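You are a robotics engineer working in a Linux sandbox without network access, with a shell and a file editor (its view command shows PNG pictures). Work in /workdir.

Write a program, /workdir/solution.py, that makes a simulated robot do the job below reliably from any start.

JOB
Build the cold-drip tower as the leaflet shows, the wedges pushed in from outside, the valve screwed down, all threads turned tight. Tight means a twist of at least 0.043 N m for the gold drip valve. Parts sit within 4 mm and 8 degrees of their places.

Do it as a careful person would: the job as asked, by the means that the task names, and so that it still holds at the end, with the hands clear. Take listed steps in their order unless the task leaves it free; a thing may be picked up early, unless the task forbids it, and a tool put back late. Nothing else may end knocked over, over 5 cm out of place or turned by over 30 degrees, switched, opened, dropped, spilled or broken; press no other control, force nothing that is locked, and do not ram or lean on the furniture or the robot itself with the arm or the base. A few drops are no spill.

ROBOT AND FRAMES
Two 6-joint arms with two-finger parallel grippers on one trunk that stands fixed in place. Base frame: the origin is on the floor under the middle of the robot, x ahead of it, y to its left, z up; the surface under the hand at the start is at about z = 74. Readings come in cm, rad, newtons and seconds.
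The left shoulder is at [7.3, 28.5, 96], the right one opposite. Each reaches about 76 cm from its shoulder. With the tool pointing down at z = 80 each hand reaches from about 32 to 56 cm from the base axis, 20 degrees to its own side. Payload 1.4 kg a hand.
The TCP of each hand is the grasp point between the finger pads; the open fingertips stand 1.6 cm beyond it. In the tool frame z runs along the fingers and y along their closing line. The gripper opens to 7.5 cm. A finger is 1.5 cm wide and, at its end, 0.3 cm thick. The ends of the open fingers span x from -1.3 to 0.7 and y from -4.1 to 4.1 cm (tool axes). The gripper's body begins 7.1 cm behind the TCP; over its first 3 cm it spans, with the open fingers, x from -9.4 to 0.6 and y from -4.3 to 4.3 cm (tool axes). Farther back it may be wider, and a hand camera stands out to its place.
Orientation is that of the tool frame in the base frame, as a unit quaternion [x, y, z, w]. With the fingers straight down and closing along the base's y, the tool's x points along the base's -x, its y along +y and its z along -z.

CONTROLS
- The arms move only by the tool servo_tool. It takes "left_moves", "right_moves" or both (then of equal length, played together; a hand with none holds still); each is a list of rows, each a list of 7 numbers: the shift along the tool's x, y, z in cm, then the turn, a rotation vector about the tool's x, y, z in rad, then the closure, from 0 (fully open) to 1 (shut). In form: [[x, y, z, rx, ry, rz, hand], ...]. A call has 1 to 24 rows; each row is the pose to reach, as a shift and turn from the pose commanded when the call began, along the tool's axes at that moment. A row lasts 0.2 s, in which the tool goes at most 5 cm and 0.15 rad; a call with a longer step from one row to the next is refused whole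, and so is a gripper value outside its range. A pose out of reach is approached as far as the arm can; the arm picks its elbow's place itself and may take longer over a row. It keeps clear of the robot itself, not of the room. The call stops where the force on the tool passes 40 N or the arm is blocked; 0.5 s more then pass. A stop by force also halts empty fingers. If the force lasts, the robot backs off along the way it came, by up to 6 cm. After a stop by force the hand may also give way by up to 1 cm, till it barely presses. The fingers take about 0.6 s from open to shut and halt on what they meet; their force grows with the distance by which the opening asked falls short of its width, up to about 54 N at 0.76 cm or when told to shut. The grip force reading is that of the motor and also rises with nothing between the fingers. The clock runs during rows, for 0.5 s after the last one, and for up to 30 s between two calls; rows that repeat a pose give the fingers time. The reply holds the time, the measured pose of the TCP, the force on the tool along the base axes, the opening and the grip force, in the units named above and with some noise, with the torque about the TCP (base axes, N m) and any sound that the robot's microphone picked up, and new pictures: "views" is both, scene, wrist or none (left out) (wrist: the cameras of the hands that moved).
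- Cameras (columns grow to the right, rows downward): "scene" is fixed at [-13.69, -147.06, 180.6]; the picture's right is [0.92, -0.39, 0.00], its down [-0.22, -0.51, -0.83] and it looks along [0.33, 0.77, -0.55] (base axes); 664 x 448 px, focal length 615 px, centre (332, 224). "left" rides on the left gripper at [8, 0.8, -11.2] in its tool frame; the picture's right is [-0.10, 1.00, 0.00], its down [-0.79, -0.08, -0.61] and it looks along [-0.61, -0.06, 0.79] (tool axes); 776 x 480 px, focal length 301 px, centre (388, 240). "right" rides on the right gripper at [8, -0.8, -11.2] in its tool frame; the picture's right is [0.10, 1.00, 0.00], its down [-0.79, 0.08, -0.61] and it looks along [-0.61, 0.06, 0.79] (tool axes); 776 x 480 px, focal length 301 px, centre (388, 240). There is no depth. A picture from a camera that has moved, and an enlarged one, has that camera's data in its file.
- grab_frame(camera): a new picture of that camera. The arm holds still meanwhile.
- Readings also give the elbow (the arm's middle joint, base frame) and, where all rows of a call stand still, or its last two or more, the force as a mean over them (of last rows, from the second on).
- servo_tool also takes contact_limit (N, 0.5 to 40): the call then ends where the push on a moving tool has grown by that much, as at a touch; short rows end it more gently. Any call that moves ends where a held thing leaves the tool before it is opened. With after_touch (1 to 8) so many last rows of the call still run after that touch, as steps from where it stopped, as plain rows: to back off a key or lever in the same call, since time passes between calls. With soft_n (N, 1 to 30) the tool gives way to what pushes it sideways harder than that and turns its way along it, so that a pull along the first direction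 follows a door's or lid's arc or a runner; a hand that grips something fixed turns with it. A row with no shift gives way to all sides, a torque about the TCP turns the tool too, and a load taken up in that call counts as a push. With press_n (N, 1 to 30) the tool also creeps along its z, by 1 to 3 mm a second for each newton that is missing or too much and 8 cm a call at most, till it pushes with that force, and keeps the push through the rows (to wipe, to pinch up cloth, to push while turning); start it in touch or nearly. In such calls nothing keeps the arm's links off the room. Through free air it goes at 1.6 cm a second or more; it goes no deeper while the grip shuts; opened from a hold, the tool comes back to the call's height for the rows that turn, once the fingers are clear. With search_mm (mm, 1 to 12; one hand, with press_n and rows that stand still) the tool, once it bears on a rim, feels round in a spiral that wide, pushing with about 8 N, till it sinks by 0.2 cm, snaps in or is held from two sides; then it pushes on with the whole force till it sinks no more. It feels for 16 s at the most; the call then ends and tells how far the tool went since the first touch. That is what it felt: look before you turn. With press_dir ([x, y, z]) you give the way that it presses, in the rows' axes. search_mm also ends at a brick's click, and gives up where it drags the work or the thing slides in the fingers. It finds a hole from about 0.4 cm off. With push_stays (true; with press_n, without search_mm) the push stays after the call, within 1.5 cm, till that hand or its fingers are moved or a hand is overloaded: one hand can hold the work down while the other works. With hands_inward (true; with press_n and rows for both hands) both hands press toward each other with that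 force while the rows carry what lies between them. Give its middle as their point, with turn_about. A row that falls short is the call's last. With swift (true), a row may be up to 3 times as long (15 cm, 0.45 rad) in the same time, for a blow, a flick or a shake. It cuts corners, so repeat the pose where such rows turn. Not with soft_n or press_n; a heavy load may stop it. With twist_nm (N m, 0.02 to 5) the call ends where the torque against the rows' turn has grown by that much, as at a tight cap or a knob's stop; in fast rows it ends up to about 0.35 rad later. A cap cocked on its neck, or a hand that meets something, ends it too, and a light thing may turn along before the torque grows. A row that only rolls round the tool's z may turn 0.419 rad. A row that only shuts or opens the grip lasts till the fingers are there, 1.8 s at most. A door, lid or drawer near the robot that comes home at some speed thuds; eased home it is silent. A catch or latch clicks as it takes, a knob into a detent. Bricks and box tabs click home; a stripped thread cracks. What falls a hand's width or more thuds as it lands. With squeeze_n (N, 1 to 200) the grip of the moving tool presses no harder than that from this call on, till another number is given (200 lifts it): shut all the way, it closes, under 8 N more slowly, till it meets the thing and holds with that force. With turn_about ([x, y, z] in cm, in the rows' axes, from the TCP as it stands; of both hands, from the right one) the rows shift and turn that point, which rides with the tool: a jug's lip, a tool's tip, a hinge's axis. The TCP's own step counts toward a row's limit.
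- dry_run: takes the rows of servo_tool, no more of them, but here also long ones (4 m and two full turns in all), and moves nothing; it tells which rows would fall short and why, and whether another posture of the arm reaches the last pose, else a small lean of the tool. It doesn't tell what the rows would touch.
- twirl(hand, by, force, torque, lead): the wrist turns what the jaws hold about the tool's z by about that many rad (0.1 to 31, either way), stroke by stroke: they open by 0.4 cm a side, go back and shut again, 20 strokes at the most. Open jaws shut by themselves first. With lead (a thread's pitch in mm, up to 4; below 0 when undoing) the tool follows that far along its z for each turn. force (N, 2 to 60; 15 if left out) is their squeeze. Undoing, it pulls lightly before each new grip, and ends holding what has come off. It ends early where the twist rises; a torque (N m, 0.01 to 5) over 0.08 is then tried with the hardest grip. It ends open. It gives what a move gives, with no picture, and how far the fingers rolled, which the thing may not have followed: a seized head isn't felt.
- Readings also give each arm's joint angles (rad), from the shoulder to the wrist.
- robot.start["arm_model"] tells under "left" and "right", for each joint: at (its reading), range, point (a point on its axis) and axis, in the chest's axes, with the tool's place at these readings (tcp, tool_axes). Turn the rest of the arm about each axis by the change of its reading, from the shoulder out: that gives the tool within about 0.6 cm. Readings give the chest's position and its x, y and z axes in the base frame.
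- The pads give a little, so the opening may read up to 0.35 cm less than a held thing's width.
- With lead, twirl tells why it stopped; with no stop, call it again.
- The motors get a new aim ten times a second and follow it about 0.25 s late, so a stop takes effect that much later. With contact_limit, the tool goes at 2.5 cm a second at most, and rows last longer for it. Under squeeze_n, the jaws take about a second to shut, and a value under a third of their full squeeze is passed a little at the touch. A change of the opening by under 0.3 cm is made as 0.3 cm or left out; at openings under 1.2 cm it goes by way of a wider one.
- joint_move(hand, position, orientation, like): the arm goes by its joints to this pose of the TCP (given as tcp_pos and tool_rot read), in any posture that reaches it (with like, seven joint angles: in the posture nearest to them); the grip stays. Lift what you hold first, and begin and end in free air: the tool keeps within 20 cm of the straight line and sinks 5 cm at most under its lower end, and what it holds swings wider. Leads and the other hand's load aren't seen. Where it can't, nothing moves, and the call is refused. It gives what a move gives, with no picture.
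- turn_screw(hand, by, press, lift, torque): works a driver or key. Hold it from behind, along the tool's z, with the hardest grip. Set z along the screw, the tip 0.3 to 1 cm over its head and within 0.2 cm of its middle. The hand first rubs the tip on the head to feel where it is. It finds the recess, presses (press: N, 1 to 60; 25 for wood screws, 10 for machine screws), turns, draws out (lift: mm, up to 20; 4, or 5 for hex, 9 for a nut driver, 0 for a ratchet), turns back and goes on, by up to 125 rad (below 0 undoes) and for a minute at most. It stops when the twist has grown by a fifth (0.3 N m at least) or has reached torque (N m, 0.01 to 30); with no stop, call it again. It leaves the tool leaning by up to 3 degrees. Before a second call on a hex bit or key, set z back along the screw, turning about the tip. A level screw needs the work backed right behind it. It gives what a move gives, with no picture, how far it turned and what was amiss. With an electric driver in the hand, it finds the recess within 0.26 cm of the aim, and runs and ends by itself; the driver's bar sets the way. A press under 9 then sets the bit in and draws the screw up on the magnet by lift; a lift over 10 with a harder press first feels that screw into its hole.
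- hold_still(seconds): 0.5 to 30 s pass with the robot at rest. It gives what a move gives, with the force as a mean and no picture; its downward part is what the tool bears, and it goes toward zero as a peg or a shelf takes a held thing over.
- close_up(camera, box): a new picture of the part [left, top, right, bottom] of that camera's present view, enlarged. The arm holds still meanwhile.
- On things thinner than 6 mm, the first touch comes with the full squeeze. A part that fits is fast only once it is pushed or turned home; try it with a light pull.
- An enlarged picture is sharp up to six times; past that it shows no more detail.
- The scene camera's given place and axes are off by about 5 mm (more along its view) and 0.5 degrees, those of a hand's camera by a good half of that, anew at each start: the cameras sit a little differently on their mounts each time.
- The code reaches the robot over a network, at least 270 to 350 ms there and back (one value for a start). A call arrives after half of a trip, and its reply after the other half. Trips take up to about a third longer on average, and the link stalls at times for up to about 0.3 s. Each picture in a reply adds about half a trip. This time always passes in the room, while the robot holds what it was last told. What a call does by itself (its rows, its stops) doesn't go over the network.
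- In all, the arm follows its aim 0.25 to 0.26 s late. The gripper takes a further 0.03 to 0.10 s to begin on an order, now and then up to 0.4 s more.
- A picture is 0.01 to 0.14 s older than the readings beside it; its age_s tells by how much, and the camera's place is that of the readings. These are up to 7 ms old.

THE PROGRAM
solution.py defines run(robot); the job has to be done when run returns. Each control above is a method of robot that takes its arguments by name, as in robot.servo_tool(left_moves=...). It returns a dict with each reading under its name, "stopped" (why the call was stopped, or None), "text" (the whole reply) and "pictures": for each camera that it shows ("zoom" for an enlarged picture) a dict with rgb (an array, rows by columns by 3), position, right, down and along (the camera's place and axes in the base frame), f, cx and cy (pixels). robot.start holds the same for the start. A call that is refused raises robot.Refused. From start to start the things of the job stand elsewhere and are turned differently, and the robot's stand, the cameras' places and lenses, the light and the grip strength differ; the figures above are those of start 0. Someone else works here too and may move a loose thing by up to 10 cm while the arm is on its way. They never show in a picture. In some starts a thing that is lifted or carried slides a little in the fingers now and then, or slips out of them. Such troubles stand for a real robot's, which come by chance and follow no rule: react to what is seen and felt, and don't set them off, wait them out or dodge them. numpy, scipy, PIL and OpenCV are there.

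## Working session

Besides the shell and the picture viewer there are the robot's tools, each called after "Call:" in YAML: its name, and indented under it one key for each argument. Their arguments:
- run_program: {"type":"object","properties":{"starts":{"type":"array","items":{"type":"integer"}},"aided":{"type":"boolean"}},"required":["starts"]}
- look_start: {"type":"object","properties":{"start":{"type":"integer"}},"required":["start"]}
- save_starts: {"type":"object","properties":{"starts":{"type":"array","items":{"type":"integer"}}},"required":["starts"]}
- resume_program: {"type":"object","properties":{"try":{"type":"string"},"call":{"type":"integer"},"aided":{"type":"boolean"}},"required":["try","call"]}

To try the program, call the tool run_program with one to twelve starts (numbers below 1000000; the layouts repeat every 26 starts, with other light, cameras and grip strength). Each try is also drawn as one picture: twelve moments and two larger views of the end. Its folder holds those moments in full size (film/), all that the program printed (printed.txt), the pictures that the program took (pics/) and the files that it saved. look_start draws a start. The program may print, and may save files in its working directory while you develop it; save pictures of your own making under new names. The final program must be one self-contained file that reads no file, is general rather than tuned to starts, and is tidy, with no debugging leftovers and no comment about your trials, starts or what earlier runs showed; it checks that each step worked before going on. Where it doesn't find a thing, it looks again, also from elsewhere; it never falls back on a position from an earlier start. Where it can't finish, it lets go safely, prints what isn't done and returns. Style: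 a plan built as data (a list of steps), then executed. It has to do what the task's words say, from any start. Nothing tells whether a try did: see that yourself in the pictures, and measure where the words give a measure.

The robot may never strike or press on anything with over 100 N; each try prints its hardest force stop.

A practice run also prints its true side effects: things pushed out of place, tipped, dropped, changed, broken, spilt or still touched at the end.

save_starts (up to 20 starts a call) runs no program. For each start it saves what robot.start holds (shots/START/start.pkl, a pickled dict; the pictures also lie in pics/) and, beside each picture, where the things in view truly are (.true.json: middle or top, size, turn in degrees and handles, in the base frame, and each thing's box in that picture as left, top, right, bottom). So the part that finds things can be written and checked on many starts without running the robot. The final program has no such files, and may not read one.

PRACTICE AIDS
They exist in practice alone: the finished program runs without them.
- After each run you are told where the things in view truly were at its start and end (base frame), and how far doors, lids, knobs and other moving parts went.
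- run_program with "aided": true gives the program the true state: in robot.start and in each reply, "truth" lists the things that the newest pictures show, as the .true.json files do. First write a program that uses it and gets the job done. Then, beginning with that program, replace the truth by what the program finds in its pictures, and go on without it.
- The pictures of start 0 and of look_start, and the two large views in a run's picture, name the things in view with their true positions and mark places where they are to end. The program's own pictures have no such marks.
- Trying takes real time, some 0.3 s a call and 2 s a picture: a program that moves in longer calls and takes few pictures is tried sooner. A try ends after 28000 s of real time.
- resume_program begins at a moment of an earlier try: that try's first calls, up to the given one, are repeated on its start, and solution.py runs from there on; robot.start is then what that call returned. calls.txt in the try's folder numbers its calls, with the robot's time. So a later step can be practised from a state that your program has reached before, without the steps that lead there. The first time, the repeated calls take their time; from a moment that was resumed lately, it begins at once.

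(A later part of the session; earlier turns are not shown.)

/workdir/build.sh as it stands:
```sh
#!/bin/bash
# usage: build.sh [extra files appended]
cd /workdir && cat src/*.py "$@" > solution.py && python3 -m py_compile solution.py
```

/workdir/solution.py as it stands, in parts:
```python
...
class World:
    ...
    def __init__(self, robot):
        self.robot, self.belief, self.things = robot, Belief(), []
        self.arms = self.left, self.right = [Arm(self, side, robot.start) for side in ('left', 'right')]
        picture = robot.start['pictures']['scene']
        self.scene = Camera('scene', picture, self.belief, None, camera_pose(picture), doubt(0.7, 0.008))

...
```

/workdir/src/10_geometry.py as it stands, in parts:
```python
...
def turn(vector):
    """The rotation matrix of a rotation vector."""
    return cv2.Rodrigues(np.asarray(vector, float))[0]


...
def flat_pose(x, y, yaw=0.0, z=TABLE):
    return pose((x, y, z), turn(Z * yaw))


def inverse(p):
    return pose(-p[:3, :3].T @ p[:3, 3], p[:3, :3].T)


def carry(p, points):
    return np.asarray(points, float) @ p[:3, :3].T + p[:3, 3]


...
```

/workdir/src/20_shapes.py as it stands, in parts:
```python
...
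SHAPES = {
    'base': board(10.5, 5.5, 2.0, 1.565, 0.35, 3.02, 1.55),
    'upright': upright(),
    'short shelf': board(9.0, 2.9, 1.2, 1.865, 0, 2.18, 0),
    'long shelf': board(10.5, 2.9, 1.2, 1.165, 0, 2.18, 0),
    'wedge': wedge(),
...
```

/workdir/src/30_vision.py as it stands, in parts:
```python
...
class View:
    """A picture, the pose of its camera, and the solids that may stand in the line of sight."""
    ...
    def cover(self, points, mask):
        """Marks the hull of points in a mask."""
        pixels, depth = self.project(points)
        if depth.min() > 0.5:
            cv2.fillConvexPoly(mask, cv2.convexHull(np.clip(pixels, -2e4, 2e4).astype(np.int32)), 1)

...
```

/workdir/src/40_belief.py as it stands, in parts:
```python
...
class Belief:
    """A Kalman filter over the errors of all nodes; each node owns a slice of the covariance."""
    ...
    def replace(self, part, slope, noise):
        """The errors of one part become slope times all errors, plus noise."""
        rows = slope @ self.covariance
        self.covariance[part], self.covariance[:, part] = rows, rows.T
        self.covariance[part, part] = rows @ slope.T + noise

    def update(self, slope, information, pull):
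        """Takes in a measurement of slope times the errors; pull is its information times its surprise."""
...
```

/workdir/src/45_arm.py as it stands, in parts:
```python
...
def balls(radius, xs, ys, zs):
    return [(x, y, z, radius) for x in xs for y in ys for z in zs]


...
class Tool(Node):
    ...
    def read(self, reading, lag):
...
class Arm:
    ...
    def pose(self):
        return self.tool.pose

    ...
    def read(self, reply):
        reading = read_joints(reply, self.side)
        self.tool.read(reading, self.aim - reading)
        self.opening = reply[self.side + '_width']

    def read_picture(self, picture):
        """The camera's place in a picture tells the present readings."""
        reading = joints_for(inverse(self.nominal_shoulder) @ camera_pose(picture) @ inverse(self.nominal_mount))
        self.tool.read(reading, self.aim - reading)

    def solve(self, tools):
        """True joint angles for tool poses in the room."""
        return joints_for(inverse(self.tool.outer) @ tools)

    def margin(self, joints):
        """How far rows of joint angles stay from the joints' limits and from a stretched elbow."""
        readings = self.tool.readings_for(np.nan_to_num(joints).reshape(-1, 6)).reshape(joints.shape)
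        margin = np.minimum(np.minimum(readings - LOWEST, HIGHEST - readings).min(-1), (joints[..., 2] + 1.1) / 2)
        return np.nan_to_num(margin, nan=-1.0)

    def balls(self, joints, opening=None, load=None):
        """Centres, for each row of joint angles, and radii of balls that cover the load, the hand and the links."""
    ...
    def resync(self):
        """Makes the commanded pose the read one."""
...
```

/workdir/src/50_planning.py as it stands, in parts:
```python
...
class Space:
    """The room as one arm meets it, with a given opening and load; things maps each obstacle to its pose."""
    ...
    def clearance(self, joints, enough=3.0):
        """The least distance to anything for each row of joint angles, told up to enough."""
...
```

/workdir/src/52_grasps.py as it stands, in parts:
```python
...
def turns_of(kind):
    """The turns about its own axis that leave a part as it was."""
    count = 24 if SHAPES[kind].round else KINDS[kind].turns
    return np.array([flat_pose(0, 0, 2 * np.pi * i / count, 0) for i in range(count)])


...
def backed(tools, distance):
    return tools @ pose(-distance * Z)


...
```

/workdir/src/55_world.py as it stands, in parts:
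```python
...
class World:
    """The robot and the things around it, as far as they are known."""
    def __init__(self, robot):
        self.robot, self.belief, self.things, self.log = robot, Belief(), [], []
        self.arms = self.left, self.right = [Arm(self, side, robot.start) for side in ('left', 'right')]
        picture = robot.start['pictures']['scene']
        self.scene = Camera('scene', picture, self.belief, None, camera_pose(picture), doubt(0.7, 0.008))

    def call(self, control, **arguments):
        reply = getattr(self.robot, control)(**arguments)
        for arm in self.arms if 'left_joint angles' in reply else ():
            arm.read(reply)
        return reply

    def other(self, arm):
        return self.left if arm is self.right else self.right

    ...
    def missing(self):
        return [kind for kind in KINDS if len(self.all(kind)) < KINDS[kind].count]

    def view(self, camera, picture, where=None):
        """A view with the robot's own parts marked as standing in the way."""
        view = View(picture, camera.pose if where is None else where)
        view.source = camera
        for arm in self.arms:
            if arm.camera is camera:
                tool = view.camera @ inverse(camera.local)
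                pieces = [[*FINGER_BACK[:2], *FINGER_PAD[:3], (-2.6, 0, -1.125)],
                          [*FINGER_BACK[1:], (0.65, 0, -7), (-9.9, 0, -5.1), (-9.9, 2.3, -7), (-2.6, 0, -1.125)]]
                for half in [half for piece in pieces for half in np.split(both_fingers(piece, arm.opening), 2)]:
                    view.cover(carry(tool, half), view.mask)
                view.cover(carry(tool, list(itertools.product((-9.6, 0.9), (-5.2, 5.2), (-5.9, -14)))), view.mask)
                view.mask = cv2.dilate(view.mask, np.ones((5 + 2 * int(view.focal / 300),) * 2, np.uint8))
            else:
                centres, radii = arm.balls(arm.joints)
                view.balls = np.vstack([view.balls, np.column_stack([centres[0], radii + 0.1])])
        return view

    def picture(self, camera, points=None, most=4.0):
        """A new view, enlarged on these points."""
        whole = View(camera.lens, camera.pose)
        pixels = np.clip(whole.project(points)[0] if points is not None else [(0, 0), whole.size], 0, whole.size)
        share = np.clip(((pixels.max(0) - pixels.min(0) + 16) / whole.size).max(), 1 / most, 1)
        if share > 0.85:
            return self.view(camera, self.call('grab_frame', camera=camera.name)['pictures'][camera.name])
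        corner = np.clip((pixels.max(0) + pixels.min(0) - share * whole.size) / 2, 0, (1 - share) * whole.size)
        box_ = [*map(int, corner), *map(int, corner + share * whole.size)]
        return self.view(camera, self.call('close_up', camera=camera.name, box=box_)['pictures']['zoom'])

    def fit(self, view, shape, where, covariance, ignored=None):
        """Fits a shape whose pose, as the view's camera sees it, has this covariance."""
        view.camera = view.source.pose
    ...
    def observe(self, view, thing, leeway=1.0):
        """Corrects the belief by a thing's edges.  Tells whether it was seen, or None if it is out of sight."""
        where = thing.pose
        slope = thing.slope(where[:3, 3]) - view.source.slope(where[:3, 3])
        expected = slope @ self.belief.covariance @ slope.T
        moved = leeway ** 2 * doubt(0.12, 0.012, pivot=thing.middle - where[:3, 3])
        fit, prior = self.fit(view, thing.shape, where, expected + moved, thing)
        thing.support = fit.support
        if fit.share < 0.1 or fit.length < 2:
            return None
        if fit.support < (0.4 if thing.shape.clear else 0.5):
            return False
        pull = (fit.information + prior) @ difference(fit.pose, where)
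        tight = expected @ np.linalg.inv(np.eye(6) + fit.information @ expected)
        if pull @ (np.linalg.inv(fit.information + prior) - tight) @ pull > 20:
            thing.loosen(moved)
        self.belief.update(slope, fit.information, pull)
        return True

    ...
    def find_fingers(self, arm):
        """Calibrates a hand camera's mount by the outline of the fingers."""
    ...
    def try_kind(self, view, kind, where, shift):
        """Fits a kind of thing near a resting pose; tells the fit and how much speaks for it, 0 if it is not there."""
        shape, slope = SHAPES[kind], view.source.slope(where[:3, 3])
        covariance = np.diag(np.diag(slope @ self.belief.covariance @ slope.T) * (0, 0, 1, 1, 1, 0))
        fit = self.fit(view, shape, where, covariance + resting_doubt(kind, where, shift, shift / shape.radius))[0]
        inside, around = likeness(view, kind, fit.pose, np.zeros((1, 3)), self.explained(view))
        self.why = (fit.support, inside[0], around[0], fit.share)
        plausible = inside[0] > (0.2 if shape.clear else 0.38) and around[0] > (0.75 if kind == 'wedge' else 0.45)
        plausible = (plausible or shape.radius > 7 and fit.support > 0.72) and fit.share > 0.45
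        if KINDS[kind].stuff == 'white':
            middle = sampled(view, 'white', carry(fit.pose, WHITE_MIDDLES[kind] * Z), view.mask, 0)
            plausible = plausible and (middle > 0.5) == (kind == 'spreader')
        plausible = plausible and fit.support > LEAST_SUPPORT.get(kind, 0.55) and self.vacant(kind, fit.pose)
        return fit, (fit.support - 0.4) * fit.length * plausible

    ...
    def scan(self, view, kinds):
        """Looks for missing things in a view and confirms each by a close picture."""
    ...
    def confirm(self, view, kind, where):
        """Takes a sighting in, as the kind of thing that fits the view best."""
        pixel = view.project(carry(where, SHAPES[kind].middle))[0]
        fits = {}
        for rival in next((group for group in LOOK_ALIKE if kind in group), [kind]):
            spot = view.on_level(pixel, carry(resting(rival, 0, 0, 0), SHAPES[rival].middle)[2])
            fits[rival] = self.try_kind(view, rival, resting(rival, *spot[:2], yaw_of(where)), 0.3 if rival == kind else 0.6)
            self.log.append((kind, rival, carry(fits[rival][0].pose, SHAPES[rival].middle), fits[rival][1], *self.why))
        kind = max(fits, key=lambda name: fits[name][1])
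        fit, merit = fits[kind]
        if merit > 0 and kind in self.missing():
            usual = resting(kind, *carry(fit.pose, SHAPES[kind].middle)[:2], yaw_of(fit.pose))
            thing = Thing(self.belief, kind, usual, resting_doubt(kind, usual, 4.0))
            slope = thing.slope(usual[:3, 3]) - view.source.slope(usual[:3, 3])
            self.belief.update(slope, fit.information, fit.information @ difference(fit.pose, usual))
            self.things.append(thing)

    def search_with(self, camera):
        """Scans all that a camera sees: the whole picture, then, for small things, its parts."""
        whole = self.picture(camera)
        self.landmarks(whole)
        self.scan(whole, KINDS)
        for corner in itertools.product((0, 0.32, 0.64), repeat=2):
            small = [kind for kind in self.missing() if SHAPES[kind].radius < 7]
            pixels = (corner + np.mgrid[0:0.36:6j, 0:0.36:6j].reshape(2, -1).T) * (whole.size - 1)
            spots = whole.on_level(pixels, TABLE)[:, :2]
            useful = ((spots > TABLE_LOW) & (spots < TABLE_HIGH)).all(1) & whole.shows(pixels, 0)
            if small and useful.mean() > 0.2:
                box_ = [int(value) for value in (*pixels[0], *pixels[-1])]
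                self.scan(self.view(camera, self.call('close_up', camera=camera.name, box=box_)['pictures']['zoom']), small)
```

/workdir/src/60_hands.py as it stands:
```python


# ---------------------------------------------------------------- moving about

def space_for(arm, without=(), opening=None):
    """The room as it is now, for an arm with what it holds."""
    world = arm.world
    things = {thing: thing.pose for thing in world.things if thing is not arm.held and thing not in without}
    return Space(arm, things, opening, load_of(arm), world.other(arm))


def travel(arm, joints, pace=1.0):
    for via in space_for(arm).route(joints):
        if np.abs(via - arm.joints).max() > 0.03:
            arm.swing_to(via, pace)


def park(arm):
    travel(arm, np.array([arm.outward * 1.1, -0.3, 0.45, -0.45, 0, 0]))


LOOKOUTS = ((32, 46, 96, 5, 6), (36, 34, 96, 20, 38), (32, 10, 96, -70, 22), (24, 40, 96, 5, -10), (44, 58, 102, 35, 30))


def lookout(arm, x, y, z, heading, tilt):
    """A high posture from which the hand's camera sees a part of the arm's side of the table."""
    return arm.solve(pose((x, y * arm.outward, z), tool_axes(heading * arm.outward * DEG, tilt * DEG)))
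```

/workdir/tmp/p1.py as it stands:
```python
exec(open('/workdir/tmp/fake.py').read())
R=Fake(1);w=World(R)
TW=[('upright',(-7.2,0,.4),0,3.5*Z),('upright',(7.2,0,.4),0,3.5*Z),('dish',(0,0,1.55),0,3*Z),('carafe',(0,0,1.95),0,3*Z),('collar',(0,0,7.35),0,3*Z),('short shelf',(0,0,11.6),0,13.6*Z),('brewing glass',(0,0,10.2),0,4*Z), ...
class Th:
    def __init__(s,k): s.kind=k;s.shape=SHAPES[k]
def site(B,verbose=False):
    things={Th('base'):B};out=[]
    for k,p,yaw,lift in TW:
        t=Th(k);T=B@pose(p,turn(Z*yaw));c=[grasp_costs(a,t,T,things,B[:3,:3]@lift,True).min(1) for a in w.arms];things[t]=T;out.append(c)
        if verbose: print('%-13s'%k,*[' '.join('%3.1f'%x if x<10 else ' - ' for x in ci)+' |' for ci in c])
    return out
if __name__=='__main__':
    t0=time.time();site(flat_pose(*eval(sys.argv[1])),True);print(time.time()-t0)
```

View /workdir/start0/pics/000_scene.png

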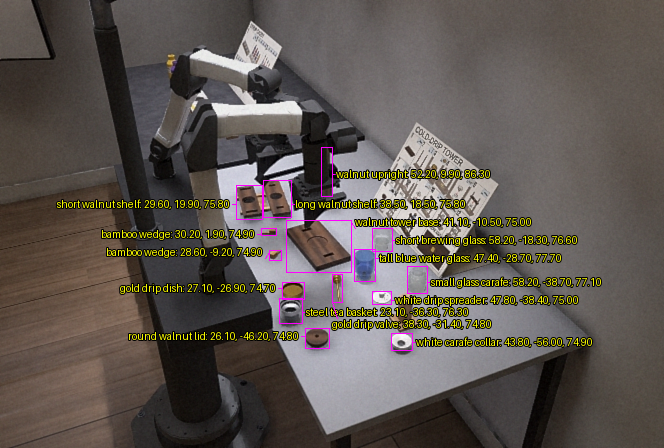

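```bash
cd /workdir && cat > tmp/p2.py <<'EOF'
exec(open('/workdir/tmp/p1.py').read().split("if __name__")[0])
for s in list(range(0,20,2))+[26,27,28]:
    p=pickle.load(open(f'shots/{s}/start.pkl','rb'))['pictures'];print(s,np.round(p['scene']['position']),round(p['scene']['f']),round(p['left']['f']),end=' | ')
print()
B=flat_pose(38,0,np.pi/2);things={Th('base'):B}
for k,p,yaw,lift in TW[:5]: things[Th(k)]=B@pose(p,turn(Z*yaw))
T=B@pose((0,0,11.6));a=w.right
for g in GRASPS['short shelf'][:3]:
  for tr in turns_of('short shelf'):
    tool=T@tr@g.tool;J=a.solve(np.array([tool,backed(tool,5),pose(7*Z)@tool,pose(13.6*Z)@tool]))
    print(np.round(tool[:3,3],1),a.margin(J),Space(a,things,6.6).clearance(np.nan_to_num(J)),J[-1])
EOF
python3 tmp/p2.py
```

```text
0 [ -14. -147.  181.] 615 301 | 2 [ 12. -40. 219.] 543 301 | 4 [ -5.  24. 218.] 615 301 | 6 [ 14. -31. 219.] 615 301 | 8 [ 15.  -6. 220.] 615 301 | 10 [ -5. -91. 142.] 534 301 | 12 [  9.  31. 182.] 528 301 | 14 [ 22.  -2. 185.] 448 301 | 16 [  2. -20. 218.] 615 301 | 18 [ 12.  -8. 191.] 479 301 | 26 [ 13.   4. 180.] 604 301 | 27 [-10. -20. 220.] 615 301 | 28 [ 24. -16. 189.] 465 301 | 
[38.  -4.3 87.5] [ 0.236  0.022 -0.045 -1.   ] [-0.18  -0.268  1.728  3.   ] [ 0.792    nan    nan    nan -0.098  0.774]
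[38.   4.3 87.5] [-0.228 -0.215 -0.228 -0.228] [-0.18  -0.268  1.728  3.   ] [ 0.711  0.617 -0.649 -0.059  0.106 -2.287]
[38.  -4.4 87.4] [ 0.39   0.205  0.123 -0.24 ] [0.852 1.91  2.452 3.   ] [ 0.753  0.808 -1.013  0.204 -0.     0.818]
[38.   4.4 87.4] [-0.265 -0.265 -0.265 -0.265] [0.852 1.91  2.452 3.   ] [ 0.753  0.808 -1.011  0.204 -0.    -2.324]
[38.  -4.5 87.5] [ 0.484  0.356  0.266 -0.041] [0.325 0.765 2.286 3.   ] [ 0.71   0.638 -0.736  0.007  0.106  0.856]
[38.   4.5 87.5] [-0.31 -0.32 -0.31 -1.  ] [0.325 0.765 2.286 3.   ] [ 0.793    nan    nan    nan -0.098 -2.369]
```

```bash
cd /workdir && df -h . | tail -1 && ls runs/016_start1 runs/016_start1/pics | head -24 && du -sh runs/016_start1 && sed -n 1,40p exp/e9.py && head -c 600 runs/016_start1/calls.txt
```

```text
/dev/vda        252G  3.4G   78G   5% /
runs/016_start1:
calls.txt
film
film.png
log.pkl
pics
printed.txt
solution.py

runs/016_start1/pics:
000_left.json
000_left.png
000_right.json
000_right.png
000_scene.json
000_scene.png
006_scene.json
006_scene.png
007_zoom.json
007_zoom.png
008_zoom.json
008_zoom.png
009_zoom.json
009_zoom.png
68M	runs/016_start1


def run(robot):
    import pickle
    w=World(robot);out=[]
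    def mosaic(cam,n,rows):
        W,H=cam.lens['rgb'].shape[1::-1];r=w.call('grab_frame',camera=cam.name);tiles=[]
        enc=lambda p:{**p,'rgb':cv2.imencode('.png',p['rgb'])[1]}
        whole=View(r['pictures'][cam.name],cam.pose)
        for j in rows:
            for i in range(n):
                b=[W*i//n,H*j//n,W*(i+1)//n,H*(j+1)//n]
                s=whole.on_level(np.mgrid[b[0]:b[2]:5j,b[1]:b[3]:5j].reshape(2,-1).T,TABLE+3)[:,:2]
                if not ((s>TABLE_LOW)&(s<TABLE_HIGH)).all(1).any(): continue
                z=w.call('close_up',camera=cam.name,box=b);tiles.append((b,enc(z['pictures']['zoom'])))
        out.append(dict(cam=cam.name,r={k:v for k,v in r.items() if k!='pictures'},aim=[a.aim.copy() for a in w.arms],whole=enc(r['pictures'][cam.name]),tiles=tiles))
        return z
    for a in w.arms: a.resync()
    for a in w.arms: park(a)
    z=mosaic(w.scene,4,range(4));print(z.keys())
    for a in w.arms:
        for L in LOOKOUTS:
            q=lookout(a,*L);travel(a,q);print(a.side,np.round((q-a.joints)*1000));mosaic(a.camera,3,range(2))
        park(a)
    pickle.dump((robot.start,out),open('log.pkl','wb'))
1 1.0 s joint_move
2 2.0 s joint_move
3 6.0 s servo_tool
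4 10.1 s servo_tool
5 10.4 s grab_frame
6 10.9 s close_up
7 11.3 s close_up
8 11.8 s close_up
9 12.3 s close_up
10 12.8 s close_up
11 13.2 s close_up
12 13.7 s close_up
13 14.2 s close_up
14 14.6 s close_up
15 15.1 s close_up
16 15.6 s close_up
17 16.1 s close_up
18 16.6 s close_up
19 17.1 s close_up
20 22.1 s servo_tool
21 22.4 s grab_frame
22 22.8 s close_up
23 23.3 s close_up
24 23.8 s close_up
25 24.2 s close_up
26 24.7 s close_up
27 25.3 s close_up
28 28.7 s servo_tool
29 29.0 s grab_frame
30 29.5 s close_up
31 30.0 s close_up
32 30
```

```bash
cd /workdir && rm -rf runs/00[2-8]_* runs/01[0-5]_*/pics && python3 - <<'EOF'
import re
p='src/55_world.py';s=open(p).read()
s=s.replace("self.robot, self.belief, self.things, self.log = robot, Belief(), [], []","self.robot, self.belief, self.things = robot, Belief(), []")
s=s.replace("        self.why = (fit.support, inside[0], around[0], fit.share)\n","")
s=s.replace("            self.log.append((kind, rival, carry(fits[rival][0].pose, SHAPES[rival].middle), fits[rival][1], *self.why))\n","")
s=s.replace("        thing.support = fit.support\n","")
s=s.replace('''            return self.view(camera, self.call('grab_frame', camera=camera.name)['pictures'][camera.name])
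        corner = np.clip((pixels.max(0) + pixels.min(0) - share * whole.size) / 2, 0, (1 - share) * whole.size)
        box_ = [*map(int, corner), *map(int, corner + share * whole.size)]
        return self.view(camera, self.call('close_up', camera=camera.name, box=box_)['pictures']['zoom'])
''','''            return self.view(camera, self.call('grab_frame', camera=camera.name)['pictures'][camera.name])
        corner = np.clip((pixels.max(0) + pixels.min(0) - share * whole.size) / 2, 0, (1 - share) * whole.size)
        return self.close_up(camera, [*corner, *(corner + share * whole.size)])

    def close_up(self, camera, part):
        return self.view(camera, self.call('close_up', camera=camera.name, box=[int(value) for value in part])['pictures']['zoom'])
''')
s=s.replace('''                box_ = [int(value) for value in (*pixels[0], *pixels[-1])]
                self.scan(self.view(camera, self.call('close_up', camera=camera.name, box=box_)['pictures']['zoom']), small)
''','''                self.scan(self.close_up(camera, [*pixels[0], *pixels[-1]]), small)
''')
s=s.replace('''        view = View(picture, camera.pose if where is None else where)
        view.source = camera
''','''        for arm in self.arms:
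            if arm.camera is camera:
                arm.read_picture(picture)
        view = View(picture, camera.pose)
        view.source = camera
''').replace("def view(self, camera, picture, where=None):","def view(self, camera, picture):").replace("                tool = view.camera @ inverse(camera.local)\n","").replace("carry(tool, half)","carry(arm.pose, half)").replace("view.cover(carry(tool, list(","view.cover(carry(arm.pose, list(")
open(p,'w').write(s)
EOF
cat >> src/60_hands.py <<'EOF'


def search_from_lookouts(world, least=0):
    """Takes each arm's camera to its lookouts, to the least number of them or until all things are known."""
    for arm in world.arms:
        park(arm)
    if world.missing():
        world.search_with(world.scene)
    for number, spot in enumerate(LOOKOUTS):
        for arm in world.arms:
            joints = lookout(arm, *spot)
            if number < least or world.missing():
                park(world.other(arm), unless_clear_of=(arm, joints))
                if space_for(arm).clearance(joints)[0] > 2.5:
                    travel(arm, joints)
                    world.search_with(arm.camera)


def survey(world):
    """Finds all things and calibrates the arms on them."""
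    for arm in world.arms:
        arm.resync()
        world.find_fingers(arm)
    world.scan(world.picture(world.scene), ['leaflet', 'rack', 'upright'])
    search_from_lookouts(world, least=2)
EOF
python3 - <<'EOF'
p='/workdir/src/60_hands.py';s=open(p).read()
s=s.replace('''def park(arm):
    travel(arm, np.array([arm.outward * 1.1, -0.3, 0.45, -0.45, 0, 0]))
''','''def apart(arm, joints, other, other_joints):
    """The least distance between two arms over rows of their joint angles."""
    (centres, radii), (other_centres, other_radii) = arm.balls(joints), other.balls(other_joints)
    return (cdist(np.vstack(centres), np.vstack(other_centres)) - np.tile(radii, len(centres))[:, None]
            - np.tile(other_radii, len(other_centres))).min()


def park(arm, unless_clear_of=None):
    """Takes an arm out of the way, unless it is far from an arm and its postures already."""
    if unless_clear_of is None or apart(arm, arm.joints, *unless_clear_of) < 15:
        travel(arm, np.array([arm.outward * 1.1, -0.3, 0.45, -0.45, 0, 0]))
''')
open(p,'w').write(s)
EOF
cat > src/90_plan.py <<'EOF'


# ---------------------------------------------------------------- the plan

Step = namedtuple('Step', 'name action arguments')
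PLAN = [
    Step('look over the table', survey, ()),
]


def carry_out(world, step):
    step.action(world, *step.arguments)
    return True


def run(robot):
    world = World(robot)
    for index, step in enumerate(PLAN):
        if not carry_out(world, step):
            print('Not done:', ', '.join(later.name for later in PLAN[index:]))
            return
EOF
cat > exp/h.py <<'EOF'


# ---- development harness
import pickle,os,time,glob,io,traceback
class _P(pickle.Pickler):
    def persistent_id(s,o):
        if isinstance(o,type) and globals().get(o.__name__) is o: return ('c',o.__name__)
        if isinstance(o,Shape):
            for k,v in SHAPES.items():
                if v is o: return ('s',k)
        if o is _S.get('robot'): return ('r','')
class _U(pickle.Unpickler):
    def persistent_load(s,p): return globals()[p[1]] if p[0]=='c' else SHAPES[p[1]] if p[0]=='s' else _S.get('robot')
_S={'robot':object(),'n':0,'t':0.0,'truth':{}}
def load_world(f): return _U(open(f,'rb')).load()
def note(*a):
    if 'log' in _S: print('%4d %6.1f'%(_S['n'],_S['t']),*[np.round(x,2) if isinstance(x,(np.ndarray,float)) else x for x in a],file=_S['log'],flush=True)
def snapshot(world,tag):
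    world.call('hold_still',seconds=0.5);_P(open('w_%04d_%s_%.1f.pkl'%(_S['n'],tag.replace(' ','-'),_S['t']),'wb')).dump(world);note('SNAP',tag,'cpu %.0f'%time.process_time())
def _wrap(owner,name):
    def deco(f):
        old=globals()[name] if owner is None else getattr(owner,name);new=lambda *a,**k:f(old,*a,**k)
        if owner is None: globals()[name]=new
        else: setattr(owner,name,new)
    return deco
@_wrap(World,'call')
def _(old,w,control,**k):
    _S['n']+=1;r=old(w,control,**k);_S['t']=r.get('time',_S['t']);_S['reply']=r if 'left_force' in r else _S.get('reply')
    if 'obs' in _S and 'left_force' in r: pickle.dump(('call',_S['n'],control,{x:y for x,y in k.items() if 'moves' not in x},{x:y for x,y in r.items() if x not in('pictures','text','truth')},[a.aim for a in w.arms],[a.pose for a in w.arms]),_S['obs'])
    if r.get('stopped') or r.get('sound'): note('!!',control,r.get('stopped'),r.get('sound'))
    for t in r.get('truth') or []: _S['truth'][t['name'],t.get('id')]=t
    if 'obs' in _S and r.get('truth') and r.get('pictures'): pickle.dump(('truth',_S['n'],r['truth']),_S['obs'])
    return r
@_wrap(World,'view')
def _(old,w,camera,picture):
    v=old(w,camera,picture);v.n=_S['n']
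    if 'obs' in _S: pickle.dump(('view',v.n,camera.name,cv2.imencode('.png',v.mask)[1],v.balls.astype(np.float32)),_S['obs'])
    return v
@_wrap(World,'fit')
def _(old,w,view,shape,where,cov,ignored=None):
    r=old(w,view,shape,where,cov,ignored);_S['fit']=r[0];_S['cov']=cov;return r
@_wrap(World,'observe')
def _(old,w,view,thing,*a,**k):
    b=thing.pose;cam=view.source.pose;sol=[(t.kind,t.pose.astype(np.float32)) for t in w.things if t is not thing];r=old(w,view,thing,*a,**k);f=_S['fit']
    if 'obs' in _S: pickle.dump(('obs',view.n,thing.kind,r,cam,b,tuple(f),_S['cov'],sol),_S['obs']);_S['obs'].flush()
    return r
@_wrap(Trouble,'__init__')
def _(old,e,*a):
    old(e,*a);note('TROUBLE',*a)
@_wrap(None,'carry_out')
def _(old,w,step):
    note('STEP',step.name);r=old(w,step)
    w.dev_done=getattr(w,'dev_done',[])+[step.name]*bool(r);snapshot(w,step.name);return r
def run(robot,_run=run,_World=World):
    global World,PLAN
    _S.update(robot=robot,log=open('log.txt','w'),obs=open('obs.pkl','wb'),t=robot.start['time']);np.set_printoptions(suppress=True,linewidth=200)
    if 'ONLY' in globals(): PLAN=[s for i,s in enumerate(PLAN) if i in ONLY]
    if robot.start['time']>0:
        F=glob.glob(os.getcwd()+'/../*_start%s/w_*.pkl'%os.getcwd().split('_start')[1].split('_')[0]);F=[f for f in F if abs(float(f[:-4].split('_')[-1])-robot.start['time'])<0.3 and ('FROM' not in globals() or FROM in f)]
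        f=sorted(F)[-1];w=load_world(f);_S['n']=int(os.path.basename(f)[2:6]);note('RESUME',f)
        for a in w.arms: a.read(robot.start)
        PLAN=[s for s in PLAN if s.name not in w.dev_done];World=lambda robot:w
    try: _run(robot)
    except Exception:
        note(traceback.format_exc());print(traceback.format_exc()[-600:])
EOF
./build.sh exp/h.py && echo ok
```

```text
ok
```

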